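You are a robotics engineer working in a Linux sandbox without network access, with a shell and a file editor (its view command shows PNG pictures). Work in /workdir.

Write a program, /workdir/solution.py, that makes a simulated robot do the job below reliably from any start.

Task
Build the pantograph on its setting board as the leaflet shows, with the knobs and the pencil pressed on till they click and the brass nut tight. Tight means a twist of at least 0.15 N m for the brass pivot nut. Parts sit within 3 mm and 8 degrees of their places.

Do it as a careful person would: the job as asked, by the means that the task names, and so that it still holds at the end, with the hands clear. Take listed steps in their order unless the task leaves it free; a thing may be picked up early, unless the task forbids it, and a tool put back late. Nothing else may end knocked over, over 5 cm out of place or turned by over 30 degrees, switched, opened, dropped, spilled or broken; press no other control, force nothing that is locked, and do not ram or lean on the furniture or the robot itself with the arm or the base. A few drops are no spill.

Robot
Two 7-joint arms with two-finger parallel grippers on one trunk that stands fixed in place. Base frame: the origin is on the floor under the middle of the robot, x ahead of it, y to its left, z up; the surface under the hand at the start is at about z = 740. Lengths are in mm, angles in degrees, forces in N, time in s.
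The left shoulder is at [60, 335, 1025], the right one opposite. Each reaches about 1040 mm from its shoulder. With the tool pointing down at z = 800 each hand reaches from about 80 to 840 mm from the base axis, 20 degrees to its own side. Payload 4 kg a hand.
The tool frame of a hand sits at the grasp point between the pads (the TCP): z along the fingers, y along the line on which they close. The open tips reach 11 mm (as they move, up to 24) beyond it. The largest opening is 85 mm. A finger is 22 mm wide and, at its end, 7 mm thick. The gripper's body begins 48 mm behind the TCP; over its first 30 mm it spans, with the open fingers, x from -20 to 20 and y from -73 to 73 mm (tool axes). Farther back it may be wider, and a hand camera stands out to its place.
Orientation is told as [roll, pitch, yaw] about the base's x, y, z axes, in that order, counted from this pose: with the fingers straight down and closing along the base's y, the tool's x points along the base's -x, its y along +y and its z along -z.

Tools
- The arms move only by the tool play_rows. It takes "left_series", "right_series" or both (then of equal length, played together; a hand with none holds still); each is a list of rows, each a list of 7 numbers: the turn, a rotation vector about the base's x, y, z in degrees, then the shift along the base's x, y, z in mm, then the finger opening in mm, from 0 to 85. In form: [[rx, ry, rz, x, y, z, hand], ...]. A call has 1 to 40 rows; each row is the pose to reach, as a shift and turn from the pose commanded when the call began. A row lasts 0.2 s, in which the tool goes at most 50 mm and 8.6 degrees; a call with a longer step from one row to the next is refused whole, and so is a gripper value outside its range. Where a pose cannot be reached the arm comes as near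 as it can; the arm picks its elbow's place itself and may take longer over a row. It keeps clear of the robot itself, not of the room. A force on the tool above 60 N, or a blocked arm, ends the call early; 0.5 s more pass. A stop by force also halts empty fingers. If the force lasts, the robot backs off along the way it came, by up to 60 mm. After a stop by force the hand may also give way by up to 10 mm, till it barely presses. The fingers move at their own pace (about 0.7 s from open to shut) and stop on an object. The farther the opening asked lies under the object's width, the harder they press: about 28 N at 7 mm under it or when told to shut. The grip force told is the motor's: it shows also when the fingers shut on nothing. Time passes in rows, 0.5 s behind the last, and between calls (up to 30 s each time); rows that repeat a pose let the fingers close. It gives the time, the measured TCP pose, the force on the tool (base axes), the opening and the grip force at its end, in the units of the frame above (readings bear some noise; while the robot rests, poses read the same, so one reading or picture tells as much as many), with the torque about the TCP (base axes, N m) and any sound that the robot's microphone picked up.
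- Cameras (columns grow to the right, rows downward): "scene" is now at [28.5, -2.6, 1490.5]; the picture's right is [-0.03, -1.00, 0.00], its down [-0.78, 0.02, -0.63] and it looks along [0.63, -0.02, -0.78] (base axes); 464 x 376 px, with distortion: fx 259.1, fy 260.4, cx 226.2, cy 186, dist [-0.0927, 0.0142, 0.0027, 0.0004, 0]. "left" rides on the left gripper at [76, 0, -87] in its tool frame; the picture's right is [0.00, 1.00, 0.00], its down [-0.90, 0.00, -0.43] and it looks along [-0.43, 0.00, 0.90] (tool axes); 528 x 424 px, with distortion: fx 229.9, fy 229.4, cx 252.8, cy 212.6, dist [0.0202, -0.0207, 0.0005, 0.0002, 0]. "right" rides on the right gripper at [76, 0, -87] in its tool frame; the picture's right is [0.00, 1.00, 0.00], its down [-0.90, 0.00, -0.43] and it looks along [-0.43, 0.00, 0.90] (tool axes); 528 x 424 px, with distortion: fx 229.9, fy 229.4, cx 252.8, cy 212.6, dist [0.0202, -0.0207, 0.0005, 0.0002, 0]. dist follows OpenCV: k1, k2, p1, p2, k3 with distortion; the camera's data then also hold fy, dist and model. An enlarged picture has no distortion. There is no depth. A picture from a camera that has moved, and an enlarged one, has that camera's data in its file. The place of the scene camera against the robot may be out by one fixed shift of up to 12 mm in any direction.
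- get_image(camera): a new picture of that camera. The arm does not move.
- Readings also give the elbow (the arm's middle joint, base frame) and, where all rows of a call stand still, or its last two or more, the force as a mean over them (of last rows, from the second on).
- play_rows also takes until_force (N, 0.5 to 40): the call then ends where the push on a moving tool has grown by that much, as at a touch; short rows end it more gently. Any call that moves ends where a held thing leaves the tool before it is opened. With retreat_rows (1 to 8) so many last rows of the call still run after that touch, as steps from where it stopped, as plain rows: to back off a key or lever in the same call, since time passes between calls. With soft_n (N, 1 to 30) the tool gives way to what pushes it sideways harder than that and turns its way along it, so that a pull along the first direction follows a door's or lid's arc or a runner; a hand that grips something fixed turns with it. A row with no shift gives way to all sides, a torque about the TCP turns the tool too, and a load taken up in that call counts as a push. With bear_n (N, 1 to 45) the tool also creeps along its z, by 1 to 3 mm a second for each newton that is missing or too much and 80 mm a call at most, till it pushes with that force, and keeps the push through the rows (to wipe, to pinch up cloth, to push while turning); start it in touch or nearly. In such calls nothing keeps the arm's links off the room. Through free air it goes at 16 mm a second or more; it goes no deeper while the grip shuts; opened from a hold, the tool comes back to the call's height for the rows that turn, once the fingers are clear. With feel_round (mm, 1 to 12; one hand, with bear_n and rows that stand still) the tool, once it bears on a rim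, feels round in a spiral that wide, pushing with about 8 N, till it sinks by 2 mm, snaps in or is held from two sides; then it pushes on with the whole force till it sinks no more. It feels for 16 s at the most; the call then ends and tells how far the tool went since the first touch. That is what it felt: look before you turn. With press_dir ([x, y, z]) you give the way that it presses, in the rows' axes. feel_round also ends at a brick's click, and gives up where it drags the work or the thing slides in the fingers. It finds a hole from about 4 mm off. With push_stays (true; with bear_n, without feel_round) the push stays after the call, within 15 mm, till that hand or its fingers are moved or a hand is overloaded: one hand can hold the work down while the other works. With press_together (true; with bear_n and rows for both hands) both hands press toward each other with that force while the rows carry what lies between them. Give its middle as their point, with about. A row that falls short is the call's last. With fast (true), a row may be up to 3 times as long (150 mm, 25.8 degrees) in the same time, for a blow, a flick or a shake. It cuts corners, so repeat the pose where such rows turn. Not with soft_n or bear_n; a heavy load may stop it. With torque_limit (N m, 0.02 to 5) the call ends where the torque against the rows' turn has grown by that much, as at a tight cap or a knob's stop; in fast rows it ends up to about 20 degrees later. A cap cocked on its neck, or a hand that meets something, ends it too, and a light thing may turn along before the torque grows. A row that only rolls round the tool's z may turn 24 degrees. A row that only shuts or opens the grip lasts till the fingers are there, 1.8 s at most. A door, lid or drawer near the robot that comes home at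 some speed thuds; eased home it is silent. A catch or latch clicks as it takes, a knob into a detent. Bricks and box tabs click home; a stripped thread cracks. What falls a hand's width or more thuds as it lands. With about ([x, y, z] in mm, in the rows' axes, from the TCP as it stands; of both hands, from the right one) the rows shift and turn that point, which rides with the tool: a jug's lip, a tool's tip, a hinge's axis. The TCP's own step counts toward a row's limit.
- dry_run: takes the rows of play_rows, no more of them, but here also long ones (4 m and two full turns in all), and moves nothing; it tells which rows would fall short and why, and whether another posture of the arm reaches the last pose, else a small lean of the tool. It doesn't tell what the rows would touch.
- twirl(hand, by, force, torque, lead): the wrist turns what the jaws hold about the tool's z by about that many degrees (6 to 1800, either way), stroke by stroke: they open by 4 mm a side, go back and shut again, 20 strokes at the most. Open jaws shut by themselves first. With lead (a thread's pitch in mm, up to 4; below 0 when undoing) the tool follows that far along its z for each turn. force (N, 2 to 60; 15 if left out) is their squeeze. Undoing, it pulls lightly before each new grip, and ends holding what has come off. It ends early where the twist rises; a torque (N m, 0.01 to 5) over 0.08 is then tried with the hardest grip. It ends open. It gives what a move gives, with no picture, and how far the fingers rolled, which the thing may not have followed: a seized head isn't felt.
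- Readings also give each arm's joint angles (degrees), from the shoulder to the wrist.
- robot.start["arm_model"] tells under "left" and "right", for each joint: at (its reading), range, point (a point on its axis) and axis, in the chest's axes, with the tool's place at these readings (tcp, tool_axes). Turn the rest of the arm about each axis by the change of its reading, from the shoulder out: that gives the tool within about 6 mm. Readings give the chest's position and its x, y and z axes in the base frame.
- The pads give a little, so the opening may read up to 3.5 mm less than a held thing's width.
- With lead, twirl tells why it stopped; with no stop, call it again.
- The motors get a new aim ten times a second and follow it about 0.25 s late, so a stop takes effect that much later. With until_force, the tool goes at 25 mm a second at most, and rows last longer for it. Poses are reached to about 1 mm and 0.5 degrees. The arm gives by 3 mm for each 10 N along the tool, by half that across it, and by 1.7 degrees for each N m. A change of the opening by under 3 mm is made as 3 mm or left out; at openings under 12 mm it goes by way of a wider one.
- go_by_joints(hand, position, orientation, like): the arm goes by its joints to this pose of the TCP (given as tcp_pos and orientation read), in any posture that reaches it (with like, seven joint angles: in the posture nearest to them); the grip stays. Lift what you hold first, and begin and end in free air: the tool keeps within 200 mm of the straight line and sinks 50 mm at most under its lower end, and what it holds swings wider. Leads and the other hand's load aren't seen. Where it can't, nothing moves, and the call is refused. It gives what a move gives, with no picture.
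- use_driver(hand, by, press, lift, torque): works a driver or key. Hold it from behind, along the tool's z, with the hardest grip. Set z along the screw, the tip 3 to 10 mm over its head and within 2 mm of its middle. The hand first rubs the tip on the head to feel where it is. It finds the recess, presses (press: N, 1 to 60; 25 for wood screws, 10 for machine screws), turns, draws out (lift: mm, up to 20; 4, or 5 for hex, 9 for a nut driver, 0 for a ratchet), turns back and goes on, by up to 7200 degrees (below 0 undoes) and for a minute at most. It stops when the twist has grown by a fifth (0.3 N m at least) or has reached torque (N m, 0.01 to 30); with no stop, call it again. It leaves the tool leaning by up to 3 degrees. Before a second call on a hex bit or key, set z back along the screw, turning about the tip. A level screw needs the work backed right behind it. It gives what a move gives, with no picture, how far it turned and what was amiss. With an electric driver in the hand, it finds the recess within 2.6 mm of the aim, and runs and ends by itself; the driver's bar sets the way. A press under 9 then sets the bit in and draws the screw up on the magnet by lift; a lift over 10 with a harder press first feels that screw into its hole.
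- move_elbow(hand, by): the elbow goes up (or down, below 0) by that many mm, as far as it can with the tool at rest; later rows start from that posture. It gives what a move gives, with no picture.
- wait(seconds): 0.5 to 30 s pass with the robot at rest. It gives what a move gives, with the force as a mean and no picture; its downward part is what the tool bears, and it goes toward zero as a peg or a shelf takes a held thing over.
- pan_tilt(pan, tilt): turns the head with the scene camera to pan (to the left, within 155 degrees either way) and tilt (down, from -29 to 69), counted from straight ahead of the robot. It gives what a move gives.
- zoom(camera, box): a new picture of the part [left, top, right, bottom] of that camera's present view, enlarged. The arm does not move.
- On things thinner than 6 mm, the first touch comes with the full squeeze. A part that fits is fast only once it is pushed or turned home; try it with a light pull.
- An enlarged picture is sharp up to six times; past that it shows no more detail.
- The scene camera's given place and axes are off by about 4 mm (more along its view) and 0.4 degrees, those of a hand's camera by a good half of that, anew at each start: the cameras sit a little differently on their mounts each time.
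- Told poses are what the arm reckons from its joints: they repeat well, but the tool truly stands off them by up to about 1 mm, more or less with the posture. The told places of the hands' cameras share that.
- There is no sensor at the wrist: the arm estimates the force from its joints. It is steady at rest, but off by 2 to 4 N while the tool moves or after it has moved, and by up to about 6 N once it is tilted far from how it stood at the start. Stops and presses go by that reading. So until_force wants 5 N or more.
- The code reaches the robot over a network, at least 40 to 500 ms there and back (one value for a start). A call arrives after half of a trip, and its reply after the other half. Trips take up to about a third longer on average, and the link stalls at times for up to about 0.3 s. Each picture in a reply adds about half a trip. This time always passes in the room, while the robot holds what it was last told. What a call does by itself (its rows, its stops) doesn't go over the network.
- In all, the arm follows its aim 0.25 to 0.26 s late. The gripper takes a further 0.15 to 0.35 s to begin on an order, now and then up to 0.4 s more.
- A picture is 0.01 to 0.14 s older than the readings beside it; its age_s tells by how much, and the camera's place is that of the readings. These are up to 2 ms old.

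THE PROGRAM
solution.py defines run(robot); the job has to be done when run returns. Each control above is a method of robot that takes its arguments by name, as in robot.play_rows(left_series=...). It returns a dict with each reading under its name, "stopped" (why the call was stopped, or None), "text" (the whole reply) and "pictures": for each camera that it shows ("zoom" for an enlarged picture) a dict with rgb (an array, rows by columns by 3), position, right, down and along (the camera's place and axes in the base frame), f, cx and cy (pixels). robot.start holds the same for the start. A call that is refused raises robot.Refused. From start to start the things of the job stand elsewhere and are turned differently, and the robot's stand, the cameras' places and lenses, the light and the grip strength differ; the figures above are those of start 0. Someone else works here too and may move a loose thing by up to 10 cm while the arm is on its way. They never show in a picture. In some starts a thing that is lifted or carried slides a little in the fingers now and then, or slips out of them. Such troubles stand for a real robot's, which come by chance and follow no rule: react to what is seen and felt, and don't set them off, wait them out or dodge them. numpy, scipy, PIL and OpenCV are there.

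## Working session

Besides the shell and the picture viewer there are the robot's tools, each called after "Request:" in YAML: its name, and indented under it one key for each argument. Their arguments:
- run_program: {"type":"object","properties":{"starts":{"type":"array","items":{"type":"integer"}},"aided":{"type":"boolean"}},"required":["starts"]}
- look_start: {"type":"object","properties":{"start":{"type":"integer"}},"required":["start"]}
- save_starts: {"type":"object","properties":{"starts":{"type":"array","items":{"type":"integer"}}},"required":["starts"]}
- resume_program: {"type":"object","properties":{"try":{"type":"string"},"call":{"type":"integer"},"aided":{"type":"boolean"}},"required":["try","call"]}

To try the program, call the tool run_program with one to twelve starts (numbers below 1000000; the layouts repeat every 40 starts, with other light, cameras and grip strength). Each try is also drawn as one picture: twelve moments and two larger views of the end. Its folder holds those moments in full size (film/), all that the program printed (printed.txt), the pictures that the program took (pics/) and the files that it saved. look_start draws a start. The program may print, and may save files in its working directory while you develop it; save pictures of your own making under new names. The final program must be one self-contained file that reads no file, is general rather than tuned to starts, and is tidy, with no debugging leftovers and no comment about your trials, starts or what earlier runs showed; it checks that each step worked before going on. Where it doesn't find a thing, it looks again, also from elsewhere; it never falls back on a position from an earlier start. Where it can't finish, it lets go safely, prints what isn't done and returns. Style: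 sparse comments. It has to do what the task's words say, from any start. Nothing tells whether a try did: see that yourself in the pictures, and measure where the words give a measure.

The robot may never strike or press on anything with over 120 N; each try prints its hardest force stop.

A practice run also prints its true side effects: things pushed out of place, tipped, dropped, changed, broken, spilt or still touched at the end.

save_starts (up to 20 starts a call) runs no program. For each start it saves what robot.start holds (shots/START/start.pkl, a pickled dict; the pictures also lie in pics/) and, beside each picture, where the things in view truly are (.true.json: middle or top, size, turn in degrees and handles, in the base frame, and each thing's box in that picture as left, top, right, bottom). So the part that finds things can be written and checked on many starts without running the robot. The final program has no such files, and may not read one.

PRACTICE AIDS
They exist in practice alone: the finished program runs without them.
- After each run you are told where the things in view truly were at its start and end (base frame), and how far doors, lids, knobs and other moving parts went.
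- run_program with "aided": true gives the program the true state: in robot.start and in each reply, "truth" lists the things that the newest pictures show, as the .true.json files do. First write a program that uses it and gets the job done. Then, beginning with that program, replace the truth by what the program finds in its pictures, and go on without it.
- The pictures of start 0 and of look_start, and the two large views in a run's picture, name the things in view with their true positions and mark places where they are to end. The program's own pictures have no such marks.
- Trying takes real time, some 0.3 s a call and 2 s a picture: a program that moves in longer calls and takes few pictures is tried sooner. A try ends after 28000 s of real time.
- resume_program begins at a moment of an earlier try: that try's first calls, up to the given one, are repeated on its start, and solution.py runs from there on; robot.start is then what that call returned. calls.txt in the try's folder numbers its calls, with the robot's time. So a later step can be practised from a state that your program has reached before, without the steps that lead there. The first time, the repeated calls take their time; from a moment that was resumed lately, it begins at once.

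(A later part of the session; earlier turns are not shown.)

```bash
cd /workdir && wc -l src/*.py && cat src/05_dev.py src/90_main.py
```

```text
    27 src/05_dev.py
    91 src/10_geom.py
   136 src/20_shapes.py
   174 src/30_vision.py
   311 src/40_arm.py
    87 src/50_board.py
   145 src/55_world.py
   152 src/60_cell.py
   239 src/65_find.py
   206 src/70_plan.py
   285 src/80_handle.py
   195 src/90_main.py
  2048 total
import pickle as _pickle  # DEV
import numpy as _np  # DEV
_np.set_printoptions(precision=2, suppress=True, linewidth=220)  # DEV
_LOG = {"link": None}  # DEV
def note(*a):  # DEV
    t = _LOG["link"].state["time"] if _LOG["link"] else 0  # DEV
    a = [round(float(x), 2) if isinstance(x, (float, _np.floating)) else x for x in a]  # DEV
    with open("log.txt", "a") as f: print(f"{t:6.1f} #{_LOG.get('n', 0)}", *a, file=f)  # DEV
def keep(tag, views, **more):  # DEV
    d = [dict(rgb=v.rgb, focal=v.focal, centre=v.centre, eye=v.eye, axes=v.axes, told=v.told, tool=getattr(v, "tool", None), opening=getattr(v, "opening", None)) for v in views]  # DEV
    with open("data.pkl", "ab") as f: _pickle.dump(dict(tag=tag, views=d, time=_LOG["link"].state["time"], **more), f)  # DEV
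_DEV = dict(drop=0.0, axial=False, bars=True)  # DEV
def _sabotage(cell, plan, step):  # DEV
    rng = _DEV.setdefault("rng", _np.random.default_rng(int(abs(cell.link.robot.start["left_tcp_pos"][0]) * 10 + abs(cell.link.robot.start["right_tcp_pos"][1]) * 1000) + _DEV.get("seed", 0)))  # DEV
    bar = _DEV["bars"] and isinstance(step.shape, Bar)  # DEV
    if _DEV.get(step.name, 0) > bar * (step.shape is PENCIL_BAR) or not bar and rng.random() >= _DEV["drop"] * (2 if step.shape is PENCIL else 1): return  # DEV
    _DEV[step.name] = _DEV.get(step.name, 0) + 1; arm = plan.arm  # DEV
    way = cell.way(arm, shifted(plan.place, (step.travel + 18) * UP))  # DEV
    if arm.predict(way) is None: return  # DEV
    poses = sum((arm.between(a, b, 28) for a, b in zip([arm.pose] + way, way)), [])  # DEV
    k = int(rng.integers(min(3, len(poses) - 1), len(poses)))  # DEV
    arm.move(*[w for w in way if any(abs(w - p).max() < 1e-3 for p in poses[:k])], poses[k])  # DEV
    if bar and rng.random() < 0.75:  # DEV
        up = shifted(arm.pose, 25 * UP); tilted = up @ rolled(rng.choice([-1, 1]) * rng.uniform(50, 80))  # DEV
        if arm.predict([up, tilted]) is not None and cell.ground().over(apply(tilted, SKIN_OF_HAND), 10).min() > 5: arm.move(up, tilted)  # DEV
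    note("SABOTAGE", step.name, arm.pose[:3, 3], tool_angles(arm.pose)); arm.fingers(arm.width + 30); arm.stay(3); arm.fingers(0)  # DEV
    raise Trouble("sabotage")  # DEV


# A part begins to engage `travel` mm above its pose, and stops `rest` mm above it until it is made fast.
Step = collections.namedtuple("Step", "name shape pose travel rest slant marks")
HOLE = Turned([(HOLE_RADIUS, 0), (HOLE_RADIUS, 0.01)])


def standing(shape, at, bottom):
    return frame(at=at + (bottom + shape.half) * UP)


def spanning(start, end, bottom):
    return level_pose(*((start + end) / 2 + (bottom + 4) * UP), heading(end - start))


def pin(at, bottom, top):
    """What shows of a pin or screw, as (shape, pose)."""
    shape = Turned([(3, 0), (3, top - bottom - 1.5), (1.6, top - bottom)])
    return shape, standing(shape, at, bottom)


def leaflet_steps():
    joints = (("apex", APEX_AT), ("left", LEFT_AT), ("right", RIGHT_AT), ("tracer", TRACER_AT))
    steps = []
    for name, at in joints:
        shape = TRACER if name == "tracer" else GLIDE
        steps.append(Step(f"the {NAMES[shape]} in the {name} hole", shape, standing(shape, at, -13), 13, 0, 45,
                          [(HOLE, frame(at=at))]))
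    for name, shape, start, end, bottom in (("the plain long bar", LONG_BAR, PIVOT_AT, APEX_AT, 12),
                                            ("the lower short bar", SHORT_BAR, TRACER_AT, RIGHT_AT, 12),
                                            ("the upper short bar", SHORT_BAR, TRACER_AT, LEFT_AT, 20),
                                            ("the pencil bar", PENCIL_BAR, PENCIL_AT, APEX_AT, 20)):
        steps.append(Step(name, shape, spanning(start, end, bottom), PIN_TOP - bottom, 0, 30, []))
    for name, at in joints:
        steps.append(Step(f"the knob on the {name} pin", KNOB, standing(KNOB, at, 28), PIN_TOP - 28, 1.2, 30,
                          [pin(at, 28, PIN_TOP)]))
    steps.append(Step("the brass nut", NUT, standing(NUT, PIVOT_AT, 20), 8, 5.3, 0, [pin(PIVOT_AT, 20, 28)]))
    steps.append(Step("the pencil", PENCIL, standing(PENCIL, PENCIL_AT, -13.4), 53.4, 1.2, 45,
                      [(SOCKET, standing(SOCKET, PENCIL_AT, 28))]))
    return steps


def sits_at(step, pose):
    off = (pose - step.pose)[:3, 3]
    turned = min(angle(spun[:3, 0], step.pose[:3, 0]) for spun in pose @ step.shape.spins)
    return (np.linalg.norm(off[:2]) < 3.5 and -4 < off[2] < step.rest + 3.5 and angle(pose[:3, 2], UP) < 9
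            and (isinstance(step.shape, Turned) or turned < 4))


def part_at(cell, step):
    """The part that sits in a step's place, or None."""
    for part in cell.parts:
        if part.shape is step.shape and part.step is None and sits_at(step, part.pose):
            rise = np.clip((part.pose - step.pose)[2, 3], 0, step.rest) * (step.shape is NUT)
            part.step, part.pose = step, shifted(step.pose, rise * UP)
        if part.step is step:
            return part
    return None


def choose(cell, step, doubt):
    """The next move toward a step, as (part, plan, whether it mounts the part); no plan if it cannot be taken."""
    loose = [part for part in cell.parts if part.step is None]
    wanted = sorted((part for part in loose if part.shape is step.shape), key=lambda p: p.tilt - 200 * p.moves)
    seats = step.pose @ step.shape.spins
    plans = [(part, best_plan(cell.arms, cell.ground(part), part, seats, np.zeros(len(seats)), step.slant, doubt))
             for part in wanted]
    direct = min(((part, plan) for part, plan in plans if plan), default=None,
                 key=lambda option: option[1].price - 20 * option[0].moves)
    if direct and direct[1].price - 20 * direct[0].moves < 17 + doubt:
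        return *direct, True
    beside = [part for part in loose if part not in wanted and not part.moves
              and any(np.linalg.norm(apply(part.pose, part.shape.skin) - p.at, axis=1).min() < 55 for p in wanted)]
    for part in wanted + ([] if direct else beside):
        goal = step.pose[:3, 3] if part.shape is NUT else part.at
        fitter, ground = min(cell.arms, key=lambda arm: np.linalg.norm(arm.shoulder - goal)), cell.ground(part)
        places = resting_places(fitter, ground, part)
        if part.shape is PENCIL_BAR and part.tilt > 135:
            places = map(np.concatenate, zip(places, places_to_hand_over()))
        plan = best_plan(cell.arms, ground, part, *places, doubt=doubt)
        if plan:
            return part, plan, False
    return (*direct, True) if direct else (wanted[doubt % len(wanted)], None, False)


def transfer(cell, part, plan, step=None):
    """Takes a part and mounts it as the step asks, or sets it down. Tells whether it then shows as mounted."""
    note("==", step.name if step else NAMES[part.shape], "mount" if step else "move", plan.arm.name, "price", plan.price, "part", part.at, part.tilt, "pick", tool_angles(plan.pick), "place", tool_angles(plan.place), "to", plan.target[:3, 3], angle(plan.target[:3, 2], UP), "w", plan.width, np.array(plan.opening), (inverse(part.pose) @ plan.pick)[:3, 3])  # DEV
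    try:
        pick(cell, part, plan)
        if step is None:
            set_down(cell, hand_over(cell, plan) if plan.target[2, 3] > 100 else plan)
            return False
        _sabotage(cell, plan, step)  # DEV
        seat(cell, plan, step)
    except Trouble as why:
        note("FAILED", why)  # DEV
        if cell.held or cell.working is plan.arm:
            recover(cell, plan._replace(arm=cell.working))
        raise
    seen = glance(cell, plan.arm, part, np.eye(6))
    return seen is not None and sits_at(step, seen) and sits_at(step, part.pose)


def advance(cell, step, doubt):
    """Makes one move toward a step: mounts its part, or brings a part to where or as it is easier to take."""
    part, plan, mounts = choose(cell, step, doubt)
    try:
        if plan is None:
            drag(cell, part, doubt + part.moves)
        elif transfer(cell, part, plan, step if mounts else None):
            return
    except Trouble:
        cell.forget(part)
        raise
    cell.parts.remove(part)
    again = examine(cell, part.shape, part.pose)
    if again:
        again.moves = part.moves + (not mounts)


def fasten(cell, part, clicks):
    """Presses or screws a part home if it needs that."""
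    try:
        if part.shape is NUT:
            tight, part.pose = tighten(cell, part), part.step.pose
            if not tight or glance(cell, cell.working, part, LEVEL) is None:
                raise Trouble("the brass nut is not tight on the bar")
        if part.shape in (KNOB, PENCIL) and not any(press(cell, part, clicks) for _ in range(2)):
            print(f"No click was heard from {part.step.name}, though it was pressed down twice.")
    except Trouble:
        cell.working.back_off(50)
        cell.forget(part)
        raise
    part.fast = True


def carry_out(cell, step):
    clicks, troubles = cell.link.clicks, 0
    for _ in range(16):
        try:
            survey(cell, [step.shape])
            if all(part.step not in (None, step) for part in cell.parts if part.shape is step.shape):
                accept_doubtful(cell, step.shape)
            part = part_at(cell, step)
            if part:
                return fasten(cell, part, clicks)
            advance(cell, step, troubles)
        except Trouble as why:
            note("TROUBLE", why)  # DEV
            cell.hints.insert(0, (step.shape, step.pose))
            troubles += 1
            if troubles == 7:
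                raise
    raise Trouble(f"the {NAMES[step.shape]} does not stay in its place")


def inspect(cell):
    """Looks over the work, and doubts the uppermost parts that do not show in their places."""
    views = cell.views_of(vec(-5, 0, 20), 170)
    for part in [part for part in cell.parts if part.fast and part.shape in (KNOB, NUT, PENCIL)]:
        among = [view.among(cell.ground(part)) for view in views]
        seen = refine(among, part.shape, part.pose, freedom=LEVEL)
        note("inspect", part.step.name, (seen - part.pose)[:3, 3], match(among, part.shape, seen, 0.5))  # DEV
        if match(among, part.shape, seen, 0.5) < 0.35 or not sits_at(part.step, seen):
            cell.parts.remove(part)
            again = examine(cell, part.shape, part.pose)
            if again and part_at(cell, part.step) is again:
                again.fast = True


def run(robot):
    cell, steps = Cell(robot), leaflet_steps()
    if _DEV["bars"]: steps = steps[:8]  # DEV

    def undone():
        return [step for step in steps if not any(part.step is step and part.fast for part in cell.parts)]

    try:
        cell.calibrate()
        examine(cell, PENCIL, IN_HOLDER)
        survey(cell, list(NAMES))
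        for _ in range(3):
            if undone():
                for step in undone():
                    carry_out(cell, step)
                inspect(cell)
    except Trouble as why:
        print(f"Stopped: {why}.")
    try:
        cell.park()
    except Trouble as why:
        print(f"The arm could not be parked: {why}.")
    if undone():
        print("Not done:", "; ".join(step.name for step in undone()) + ".")
```

```bash
cd /workdir && cat src/70_plan.py
```

```text
Plan = collections.namedtuple("Plan", "price arm pick place target width opening")
HOVER = 45.0


def slanted(slant):
    """Tool axes in a part's frame for both sides of the camera: closing along y, leaning from -z toward x."""
    axes = turn(SIDE, -slant) @ TOOL_DOWN
    return axes, axes @ turn(UP, 180)


@functools.lru_cache(maxsize=None)
def holds_of(shape):
    """All ways to hold a shape: tool poses in its frame, with their widths, slants and prices."""
    holds = []
    for (contact, radius, price), slant, offset in itertools.product(shape.grips, shape.slants, shape.offsets):
        tip, wider = tip_of(2 * radius), shape.skin[np.abs(shape.skin[:, 1]) > radius + 0.3]
        for axes, depth in itertools.product(slanted(slant), np.arange(-3, 11, 1.5)):
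            tool = frame(axes, contact.mean(0) + axes @ (offset, 0, depth - tip))
            pads, others = apply(inverse(tool), contact), apply(inverse(tool), wider)
            covered = np.clip(np.minimum(11 - np.abs(pads[:, 0]), tip - pads[:, 2]) / 4, 0, 1).sum()
            if covered > 7 and not np.any((np.abs(others[:, 0]) < 13) & (others[:, 2] < tip + 2)):
                hidden = behind_gripper(visible_edges(shape, inverse(tool), CAMERA_AT)[0], CAMERA_AT, 2 * radius)
                flaws = 45 / min(covered, 24) + abs(offset) / 5 + 8 * hidden.mean() ** 2
                holds.append((tool, 2.0 * radius, slant, price + flaws))
    if isinstance(shape, Bar):
        holds += [(rolled(roll) @ tool, width, slant, price) for roll, width in ((90, 8.0), (180, 20.0), (270, 8.0))
                  for tool, _, slant, price in holds if abs(tool[0, 3]) < 80]
    elif shape.faces:
        bottom, top, clear = shape.faces
        for spin, axes, offset in itertools.product(shape.spins[[-2, -1, 0, 1, 2]], slanted(90), shape.offsets):
            axes = spin[:3, :3] @ axes @ turn(UP, 90)
            at = ((bottom + top) / 2 - shape.half) * UP + axes @ (offset, 0, -clear - tip_of(top - bottom))
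            holds.append((frame(axes, at), top - bottom, 90, 9 + abs(offset) / 5))
            if _DEV["axial"]: holds[-1] = holds[-1][:3] + (holds[-1][3] - 12,)  # DEV
    return [np.array(column) for column in zip(*holds)]


def tool_prices(arm, ground, tools, widths):
    """The price of the arm's posture at each tool pose, and the least that the fingertips' room adds to it."""
    tilt = angle(tools[..., :3, 2], -UP)
    across = excess(arm.side * (arm.shoulder[1] - tools[..., 1, 3]), 480) / 60
    posture = np.where(tilt < 63, arm.strain(tools) + (tilt / 30) ** 2 + across, np.inf)
    corners = np.array([[(x, y * (w / 2 + 3), tip_of(w), 1) for x in (-11, 11) for y in (-1, 1)] for w in widths])
    heights = ground.over(corners @ np.swapaxes(tools, -1, -2)[..., :3], 1)
    return posture, clearance_price(heights.min(-1))


def roomiest(ground, tools, posture, least, width):
    """The few cheapest of the tool poses, as (price, index, opening)."""
    found = []
    for i in np.argsort(posture + least)[:14]:
        if np.isfinite(posture[i] + least[i]) and len(found) < 4:
            price, opening = min((ground.squeeze(tools[i], (width, width + gap)) + extra, width + gap)
                                 for gap, extra in (((13, 0), (7, 1)) if width else ((0, 0),)))
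            if np.isfinite(price):
                found.append((posture[i] + price, i, opening))
    return found


def carry_poses(arm, ground, part, pick, place, width):
    """The waypoints of a pick and place, from above the part on."""
    load = apply(inverse(pick) @ part.pose, part.shape.skin[::5])
    return [pick] + route(arm, ground, pick, place, width, load)


def reachable(arm, ground, part, pick, place, width):
    try:
        way = [shifted(pick, (HOVER + 15) * UP)] + carry_poses(arm, ground, part, pick, place, width)
    except Trouble:
        return False
    return arm.predict(way, arm.rest_joints(0)) is not None


def best_plan(arms, ground, part, targets, extras, slant_limit=180, doubt=0):
    """The cheapest way to take the part to one of the target poses, or None. Doubt varies the choice of hold."""
    tools, widths, slants, prices = holds_of(part.shape)
    prices = prices + np.random.default_rng(doubt).uniform(0, min(doubt, 3), len(prices))
    allowed = np.abs(slants) <= slant_limit
    tools, widths, slants, prices = tools[allowed], widths[allowed], slants[allowed], prices[allowed]
    picks, places = (part.pose @ part.shape.spins)[:, None] @ tools, targets[:, None] @ tools
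    queue = []
    for arm in arms:
        at_pick, at_place = tool_prices(arm, ground, picks, widths), tool_prices(arm, ground, places, widths)
        at_place = at_place[0] + extras[:, None], at_place[1]
        bounds = prices + sum(at_pick).min(0) + sum(at_place).min(0, initial=np.inf)
        queue += [(bounds[h], arm, h, at_pick, at_place) for h in np.flatnonzero(np.isfinite(bounds))]
    best, failed = None, set()
    for bound, arm, h, at_pick, at_place in sorted(queue, key=lambda entry: entry[0])[:400]:
        if best and bound > best.price - 0.2:
            break
        starts = roomiest(ground, picks[:, h], *(a[:, h] for a in at_pick), widths[h])
        ends = roomiest(ground, places[:, h], *(a[:, h] for a in at_place), widths[h]) if starts else []
        for (first, i, opening), (last, j, release) in sorted(itertools.product(starts, ends),
                                                             key=lambda pair: pair[0][0] + pair[1][0]):
            price, key = prices[h] + first + last, (arm.name, tools[h, :3, 0].round(2).tobytes(), i, j)
            if key in failed or best and price >= best.price or len(failed) > 150:
                continue
            if reachable(arm, ground, part, picks[i, h], places[j, h], widths[h]):
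                best = Plan(price, arm, picks[i, h], places[j, h], targets[j], widths[h], (opening, release))
            else:
                failed.add(key)
    return best


def best_stance(arms, ground, tools, extras, width):
    """The cheapest of these tool poses for one of the arms, as (arm, index, opening)."""
    options = []
    for arm in arms:
        posture, least = (prices[:, 0] for prices in tool_prices(arm, ground, tools[:, None], [width]))
        options += [(price, arm, i, opening) for price, i, opening in roomiest(ground, tools, posture + extras, least, width)]
    for _, arm, i, opening in sorted(options, key=lambda option: option[0]):
        if arm.predict([shifted(tools[i], HOVER * UP), tools[i]], arm.rest_joints(0)) is not None:
            return arm, i, opening
    raise Trouble("there is no room for the hand")


def fingertips_on(arms, ground, tops, prices):
    """The arm and the tool pose that best lay the shut fingertips on one of these points."""
    leans = np.repeat(np.arange(-30, 31, 10), 24)
    stances = [level_pose(0, 0, 0, yaw) @ frame(tool_axes(0, lean)) @ frame(at=(np.clip(lean, -9, 9), 0, -tip_of(0)))
               for lean, yaw in zip(leans, itertools.cycle(range(0, 360, 15)))]
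    tools = np.vstack([shifted(stances, top) for top in tops])
    arm, i, _ = best_stance(arms, ground, tools, np.add.outer(prices, np.abs(leans) / 15).ravel(), 0)
    return arm, tools[i]


def best_drag(arms, ground, part, doubt):
    """How to slide a part along the ground to where it can be taken, as (arm, tool pose, shift)."""
    shape, skin = part.shape, apply(part.pose, part.shape.skin)
    spots = np.vstack([apply(part.pose, contact.mean(0)) + 5 * np.vstack([0 * UP, circle(6)])
                       for contact, _, _ in shape.grips[:7 if isinstance(shape, Bar) else 1]])
    tops = [vec(*spot[:2], skin[np.linalg.norm((skin - spot)[:, :2], axis=1) < 9, 2].max()) for spot in spots]
    chance = np.random.default_rng(doubt).uniform(0, min(doubt, 3), 100)
    prices = np.linalg.norm(spots - spots[0], axis=1) / 20 + chance[:len(spots)]
    arm, tool = fingertips_on(arms, ground, tops, prices)

    def sunk(shift):
        return (ground.over(skin + shift, 1) < -3).sum()

    lengthwise = heading(part.pose[:3, 0 if isinstance(shape, Bar) else 2])
    options = []
    for k, way in enumerate(turn(UP, lengthwise + yaw)[:, 0] for yaw in range(0, 360, 30)):
        for length in range(3, 91, 3):
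            shift = length * way
            if (sunk(shift) > 1.1 * sunk(0) + 8 or ground.over(part.at + shift, -3) > ground.over(part.at, -3) + 3
                    or not np.isfinite(ground.squeeze(shifted(tool, shift), [0]))):
                break
            if length in (12, 24, 48, 90) and arm.predict([tool, shifted(tool, shift)], arm.rest_joints(0)) is not None:
                moved = Part(shape, shifted(part.pose, shift))
                plan = best_plan(arms, ground, moved, moved.pose @ shape.spins, np.zeros(len(shape.spins)))
                options.append((plan.price + length / 20 + chance[-k] if plan else 99 - length / 20 + chance[-k], shift))
    if not options:
        raise Trouble(f"the {NAMES[shape]} can be neither taken nor slid")
    note("  drags", [(round(p), s[:2].round().tolist()) for p, s in sorted(options, key=lambda o: o[0])[:5]])  # DEV
    return arm, tool, min(options, key=lambda option: option[0])[1]


def places_on_rests(ground, shape):
    """Poses for a bar on its rests, with prices. One that is held by its faces is set aslant, so that it tips flat."""
    poses, prices = [], []
    stances = [(0, 0), (180, 15)] + [(way * roll, roll / 2 - 14) for roll in (40, 48, 56) for way in (-1, 1)]
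    for side, yaw, (roll, price), rise in itertools.product((-1, 1), (0, 180), stances, (0, 3.5)):
        y = side * (290 if shape is SHORT_BAR else 225)
        pose = level_pose(-25, y, np.abs(rolled(roll)[2, :3]) @ shape.extent - 12 + rise, yaw) @ rolled(roll)
        if ground.over(apply(pose, shape.skin), 3).min() > -1:
            poses.append(pose)
            prices.append(price + rise / 3)
    return np.reshape(poses, (-1, 4, 4)), np.array(prices)


def places_to_hand_over():
    """Poses for a bar upright in the air, with a face toward either arm."""
    poses = [level_pose(x, 0, 210, yaw) @ frame(turn(SIDE, pitch))
             for x in (-60, 0) for yaw in (-90, 90) for pitch in (-90, 90)]
    return np.array(poses), np.zeros(len(poses))


def resting_places(fitter, ground, part):
    """Poses to set a part down in, with prices that tell how well the fitting arm can take it on from there."""
    shape, spots, chosen = part.shape, [], []
    if isinstance(shape, Bar):
        return places_on_rests(ground, shape)
    for at, room in ground.open_spots():
        if room > shape.reach + 5:
            ease = fitter.strain(frame(tool_axes(fitter.easy_yaw(at)), at + 35 * UP))
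            spots.append((min(ease, 9) + np.linalg.norm(at - part.at) / 250 + excess(45, room) / 8, at))
    for price, at in sorted(spots, key=lambda spot: spot[0]):
        if len(chosen) < 5 and all(np.linalg.norm(at - other) > 80 for _, other in chosen):
            chosen.append((price, at))
    squat = shape in (KNOB, NUT)
    stances = [(0, 0), (15, 0.5), (28, 1.2), (90, 6), (104, 7), (180, 14)] if squat else [(90, 3)]
    if shape in (GLIDE, TRACER):
        stances.append((0, 9 * (part.tilt > 45)))
    poses, prices = [], []
    for (price, at), (tilt, extra), yaw in itertools.product(chosen, stances, range(0, 360, 30)):
        pose = frame(turn(UP, yaw) @ turn(SIDE, tilt))
        pose[:3, 3] = at - apply(pose, shape.skin)[:, 2].min() * UP
        if tilt >= 90:
            onward = fitter.strain(pose @ frame(slanted(45)[int(squat)]))
            extra += min(9, onward) + 6 * part.moves * (part.tilt < 135)
        if angle(pose[:3, 2], part.pose[:3, 2]) > 35 or np.linalg.norm(pose[:3, 3] - part.at) > 40:
            poses += [pose, shifted(pose, 3 * UP)]
            prices += [price + extra, price + extra + 1.2]
    return np.reshape(poses, (-1, 4, 4)), np.array(prices)
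```

```bash
cd /workdir && cat src/65_find.py
```

```text
# Colour tests, as weights on the logarithms of red, green and blue against the tray's grey, and an offset.
WOOD, YELLOW, SHADE = [(2.2, 0, -2.2, 0)], [(0, 2.5, -2.5, -1.2)], [(-1.6, 0, 0, 1.3)]
TINTS = {GLIDE: [(0, 0, 3, -0.4), (-4, 0, 4, 1.5)], TRACER: [(2, -2, 0, -1.3)], KNOB: [(-2, 0, 0, -0.6)],
         NUT: YELLOW, PENCIL: YELLOW, SHORT_BAR: [(3, -3, 0, -0.9)], LONG_BAR: WOOD, PENCIL_BAR: WOOD}
LABELS = [((-108, 112), (-92, 168)), ((-106, -29), (-94, 29)), ((-107, -168), (-93, -112)), ((98, 62), (109, 166))]


def table_in(bright, tray):
    """The hull of the bright cells that join the tray, which leaves out the dark floor."""
    patches = cv2.connectedComponents(cv2.morphologyEx((bright | tray).astype(np.uint8), cv2.MORPH_OPEN, np.ones((5, 5))))[1]
    joined = np.isin(patches, patches[tray]) & (patches > 0)
    hull = cv2.convexHull(cv2.findNonZero(joined.astype(np.uint8)))
    return cv2.fillConvexPoly(np.zeros(bright.shape, np.uint8), hull, 1) > 0


class Chart:
    """Pictures from one place, laid out in the plane of the board's top, that tell where to look for parts."""

    STEP = 2.0
    XS, YS = np.arange(-300, 300, STEP), np.arange(-640, 640, STEP)

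    def __init__(self, views, ground):
        self.eye, self.ground, self.layers, self.tried = views[0].eye, ground, [], collections.defaultdict(list)
        self.grid = np.stack([*np.meshgrid(self.XS, self.YS, indexing="ij"), np.zeros((len(self.XS), len(self.YS)))], -1)
        boxes = [box_points((x0, y0, TRAY), (x1, y1, top), 2) for x0, x1, y0, y1, top in FIXED]
        labels = [box_points((*low, 0), (*high, 0), 2) for low, high in LABELS]
        self.board = (np.abs(self.grid[..., :2]) < (116, 171)).all(-1)
        self.furniture = self.cover(boxes[2:] + labels + ON_BOARD + [box_points(h - 4, h + 4, 2) for h in HOLES])
        self.furniture |= self.cover(boxes[1:2]) & ~self.board
        sights = np.array([self.grid + (self.eye - self.grid) * z / self.eye[2] for z in (TABLE + 4, 40, 110)])
        self.leaflet = ((ground.over(sights, 3) < 0) & (sights[..., 0] > 136)).any(0)
        tray = self.cover(boxes[:1]) & ~self.furniture & ~self.board
        for view in views:
            shown = cv2.erode(view.shows(self.grid, 1).astype(np.uint8), np.ones((7, 7))) > 0
            image = np.log(view.sample(view.smooth, view.project(self.grid)) + 20)
            if (tray & shown).sum() > 500:
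                image -= np.median(image[tray & shown], 0)
                self.layers.append((image, shown & table_in(image[..., 0] * shown > 0.2, tray)))

    def cover(self, clouds):
        """The cells that these clouds of points hide."""
        mask = np.zeros(self.grid.shape[:2], np.uint8)
        for points in clouds:
            flat = self.eye + (points - self.eye) * self.eye[2] / (self.eye[2] - points[:, 2:])
            cells = np.round((flat[:, :2] - self.grid[0, 0, :2]) / self.STEP).astype(int)
            mask[tuple(np.clip(cells, 0, np.array(mask.shape) - 1).T)] = 1
        return cv2.dilate(mask, cv2.getStructuringElement(cv2.MORPH_ELLIPSE, (5, 5))) > 0

    def contrast(self, tint):
        """How well each cell passes the colour tests, where it is not part of a wide patch of that colour."""
        tests, disc = np.array(tint, np.float32).T, cv2.getStructuringElement(cv2.MORPH_ELLIPSE, (25, 25))
        best = np.zeros(self.board.shape, np.float32)
        for image, shown in self.layers:
            passed = np.maximum((image @ tests[:3] + tests[3]).min(-1), 0)
            best = np.maximum(best, cv2.morphologyEx(passed, cv2.MORPH_TOPHAT, disc) * shown)
        return best

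    def evidence(self, shape, parts):
        contrast = self.contrast(TINTS[shape])
        if shape is GLIDE:
            # On the white board only its pin and its shading show.
            contrast = np.where(self.board, self.contrast(SHADE), contrast)
        dimmed = self.furniture & (np.abs(self.grid[..., 1]) < 340) if shape in (GLIDE, TRACER) else self.furniture
        contrast = contrast * np.where(dimmed, 0.15, 1)
        known = self.cover([apply(part.pose, part.shape.skin) for part in parts] + self.tried[shape])
        return (np.minimum(contrast, 1.2) * ~known * ~self.leaflet).astype(np.float32)

    def likeliest(self, shape, parts, least):
        """The rough pose of what looks most like a further part of this shape, or None if the likeness is too weak."""
        evidence, best = self.evidence(shape, parts), (least, None, 0)
        for yaw in range(0, 180, 3) if isinstance(shape, Bar) else (0,):
            if isinstance(shape, Bar):
                mask = np.zeros((131, 131), np.float32)
                corners = cv2.boxPoints(((65, 65), (shape.extent[1], shape.extent[0]), -yaw))
                cv2.fillConvexPoly(mask, np.round(corners).astype(int), 1)
                response = cv2.filter2D(evidence, -1, mask / mask.sum(), borderType=cv2.BORDER_CONSTANT)
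            else:
                response = cv2.GaussianBlur(evidence, (0, 0), 2.5)
            if response.max() > best[0]:
                best = response.max(), self.grid[np.unravel_index(response.argmax(), response.shape)], yaw
        strength, point, yaw = best
        if point is None:
            return None
        pose = level_pose(*point, yaw)
        self.tried[shape].append(apply(pose, shape.skin if isinstance(shape, Bar) else box_points([-8] * 3, [8] * 3, 2)))
        note("likely", NAMES[shape], strength, point[:2], yaw)  # DEV
        return self.settled(shape, pose)

    def settled(self, shape, pose):
        """Slides a pose along the line of sight to where the part would rest."""
        ground, sight = self.ground, unit(self.eye - pose[:3, 3])
        if shape is PENCIL and np.linalg.norm(cross(HOLDER_AT + 16 * UP - self.eye, sight)) < 22:
            return IN_HOLDER
        lift = 3 * (shape in (GLIDE, TRACER)) * UP
        foot = shape.skin[shape.skin[:, 2] == -4] + 2 * UP if isinstance(shape, Bar) else -8 * UP - 2 * lift
        levels = np.arange(TABLE, 70)
        free = np.array([ground.over(apply(pose, foot) + sight * z / sight[2], -3).min() >= 0 for z in levels])
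        lowest, first_met = levels[free.argmax()], levels[~free].max(initial=TABLE)
        return shifted(pose, sight * min((lowest + first_met) / 2, lowest + 14) / sight[2] + lift)


def tidy_pose(shape, pose):
    """Takes a slight tilt for none, and turns a round part's x axis downhill."""
    axes, tilt = pose[:3, :3], angle(pose[:3, 2], UP)
    if isinstance(shape, Bar):
        if tilt > 91 and not shape.socket:
            return tidy_pose(shape, pose @ rolled(180))
        return level_pose(*pose[:3, 3], heading(axes[:, 0])) if tilt < 1.5 else pose
    tilt = 0 if tilt < 3.5 else 180 if tilt > 176.5 else tilt
    return level_pose(*pose[:3, 3], heading(axes[:, 2]) if tilt % 180 else 0) @ frame(turn((0, 1, 0), tilt))


def overall(shape, scores):
    """One score from those of the views. A bar seen edge-on suits any straight line, so its worst view counts."""
    return np.min(scores) if isinstance(shape, Bar) else np.mean(scores)


def best_fit(views, ground, shape, rough, sight, spread):
    """The pose near a rough one, or along its line of sight, that the pictures bear out best."""
    among = [view.among(ground) for view in views]

    def score(pose):
        return overall(shape, [match([view], shape, pose, 0.4) for view in among]) * ground.bears(shape, pose)

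    def search(pictures, known, starts, shifts):
        shifts = shifts + shifts[:, 2:] * (sight / sight[2] - UP)
        shifts = shifts[ground.bare.over(known[:3, 3] + shifts, -4) > 0]
        guesses = coarse_search(pictures, shape, starts, shifts) if len(shifts) else []
        borne = [i for i, pose in enumerate(guesses[:80]) if ground.bears(shape, pose)][:12]
        guesses = [pose for i, pose in enumerate(guesses) if i < 12 or i in borne]
        return max((refine(among, shape, pose) for pose in [known] + guesses), key=score)

    if isinstance(shape, Bar):
        shifts = box_of_shifts(spread, spread, 25)
        starts = [level_pose(*rough[:3, 3], heading(rough[:3, 0]) + yaw) @ frame(turn(SIDE, pitch))
                  for yaw in range(-8, 9) for pitch in (0, -3, 3, -6, 6, -10, 10, -15, 15)]
        best = search(views, rough, starts, shifts)
        if score(best) < 0.62:
            best = search(views, best, starts @ rolled(90), shifts)
            starts = [best @ frame(turn(SIDE, pitch)) @ rolled(roll) for pitch in (-2, 0, 2) for roll in range(0, 180, 12)]
            best = search(views, best, starts, box_of_shifts(10, 10, 10))
    else:
        best = search(views, rough, [frame(axes, rough[:3, 3]) for axes in sphere_axes(13)],
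                      box_of_shifts(spread, spread, 25, 1.25))
        if score(best) < 0.7:
            # The thickest part is found most surely, so the finer search turns the shape about that.
            waist = shape.grips[0][0].mean(0)
            starts = [frame(axes, apply(best, waist) - axes @ waist) for axes in sphere_axes(min(10, 290 / shape.reach))]
            best = search(among, best, starts, box_of_shifts(5, 5, 10))
    return tidy_pose(shape, refine(among, shape, best, (0.5, 0.4, 0.3, 0.3)))


def agreement(views, shape, pose):
    """The match where each view may shift the pose a little, since views disagree by up to a millimetre."""
    poses = [refine([view], shape, pose, (0.5, 0.4, 0.3), LEVEL) for view in views]
    return overall(shape, [match([view], shape, seen) for view, seen in zip(views, poses)])


def identify(cell, views, shape, pose):
    """Tells look-alikes apart: the tracer by its colour, the pencil bar by its socket, unless that is underneath."""
    if shape in (GLIDE, TRACER):
        flange = apply(pose, shape.skin[np.hypot(*shape.skin[:, :2].T) > 10] * (0.7, 0.7, 1))
        colour = np.median([view.sample(view.smooth, view.project(flange)) for view in views], (0, 1))
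        return (TRACER if colour[0] > 1.6 * colour[1] else GLIDE), pose
    if shape is LONG_BAR and cell.lacks(PENCIL_BAR):
        ends = np.vstack([pose @ shape.spins, pose @ shape.spins @ rolled(180)])
        sockets, face_up = ends @ frame(at=SOCKET_AT - SOCKET.half * UP), ends[:, 2, 2] > -0.6
        scores = np.array([match(views, SOCKET, refine(views, SOCKET, socket, (1.0, 0.6, 0.4, 0.3), LEVEL))
                           for socket in sockets])
        note("  sockets", scores, face_up)  # DEV
        if scores[face_up].max() > 0.36:
            return PENCIL_BAR, ends[np.argmax(scores * face_up)]
        if not cell.lacks(LONG_BAR):
            return PENCIL_BAR, ends[np.argmax(scores - face_up)]
    return shape, pose


def examine(cell, shape, rough, sight=UP):
    """Looks closely at a place, and takes a part that shows there among the known ones."""
    try:
        views = cell.views_of(rough[:3, 3], shape.reach + 35)
    except Trouble as why:
        note("examine:", why)  # DEV
        return None
    model, ground = LONG_BAR if shape is PENCIL_BAR else shape, cell.ground()
    for spread in (16, 34):
        shape, pose = identify(cell, views, model, best_fit(views, ground, model, rough, sight, spread))
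        score = agreement([view.among(ground) for view in views], shape, pose) * ground.bears(shape, pose)
        note("examine" if spread < 20 else "  wider", NAMES[shape], rough[:3, 3], "->", pose[:3, 3], "tilt", angle(pose[:3, 2], UP), "score", score)  # DEV
        if spread > 20 or score > 0.48: keep("examine", views, shape=NAMES[shape], rough=rough, sight=sight, pose=pose, score=score, parts=[(NAMES[p.shape], p.pose) for p in cell.parts])  # DEV
        if score > 0.48 and cell.lacks(shape):
            cell.parts.append(Part(shape, pose))
            return cell.parts[-1]
        if score > 0.39:
            cell.doubtful.append((score, Part(shape, pose)))
    return None


def charts(cell):
    """Ever more charts of the table: from the head first, then from the hands."""
    for _ in range(2):
        cell.park()
        views = [cell.scene_view(np.array([(x, y, TRAY) for x in (-270, 260) for y in span]))
                 for span in ((150, 580), (-220, 220), (-580, -150))]
        keep("scene", views, parts=[(NAMES[p.shape], p.pose) for p in cell.parts])  # DEV
        yield Chart(views, cell.bare)
    for x, y in ((-20, 0), (60, -380), (-120, -380), (-120, 380), (60, 380)):
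        try:
            views = cell.views_of(vec(x, y, TRAY), 200)
        except Trouble:
            continue
        keep("sweep", views, parts=[(NAMES[p.shape], p.pose) for p in cell.parts])  # DEV
        yield from (Chart([view], cell.bare) for view in views)


def survey(cell, shapes):
    """Looks for the parts of these shapes that are not known, first where they were last seen."""
    cell.doubtful, lookouts = [], charts(cell)
    while cell.hints:
        shape, rough = cell.hints.pop()
        if cell.lacks(shape):
            examine(cell, shape, rough)
    while any(map(cell.lacks, shapes)) and (chart := next(lookouts, None)):
        for shape in shapes:
            least = 0.25
            while cell.lacks(shape) and (rough := chart.likeliest(shape, cell.parts, least)) is not None:
                least += 0.09 * (examine(cell, shape, rough, chart.eye - rough[:3, 3]) is None)


def accept_doubtful(cell, shape):
    """Takes the best of the faint sightings for a part, less readily where a move has failed."""
    options = [(score - 0.05 * sum(np.linalg.norm(part.at - at) < 15 for at in cell.failures), part)
               for score, part in cell.doubtful if part.shape is shape]
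    if not options:
        raise Trouble(f"no {NAMES[shape]} was found")
    cell.parts.append(max(options, key=lambda option: option[0])[1])
    note("doubtful", NAMES[shape], cell.parts[-1].at, sorted(o[0] for o in options))  # DEV
```

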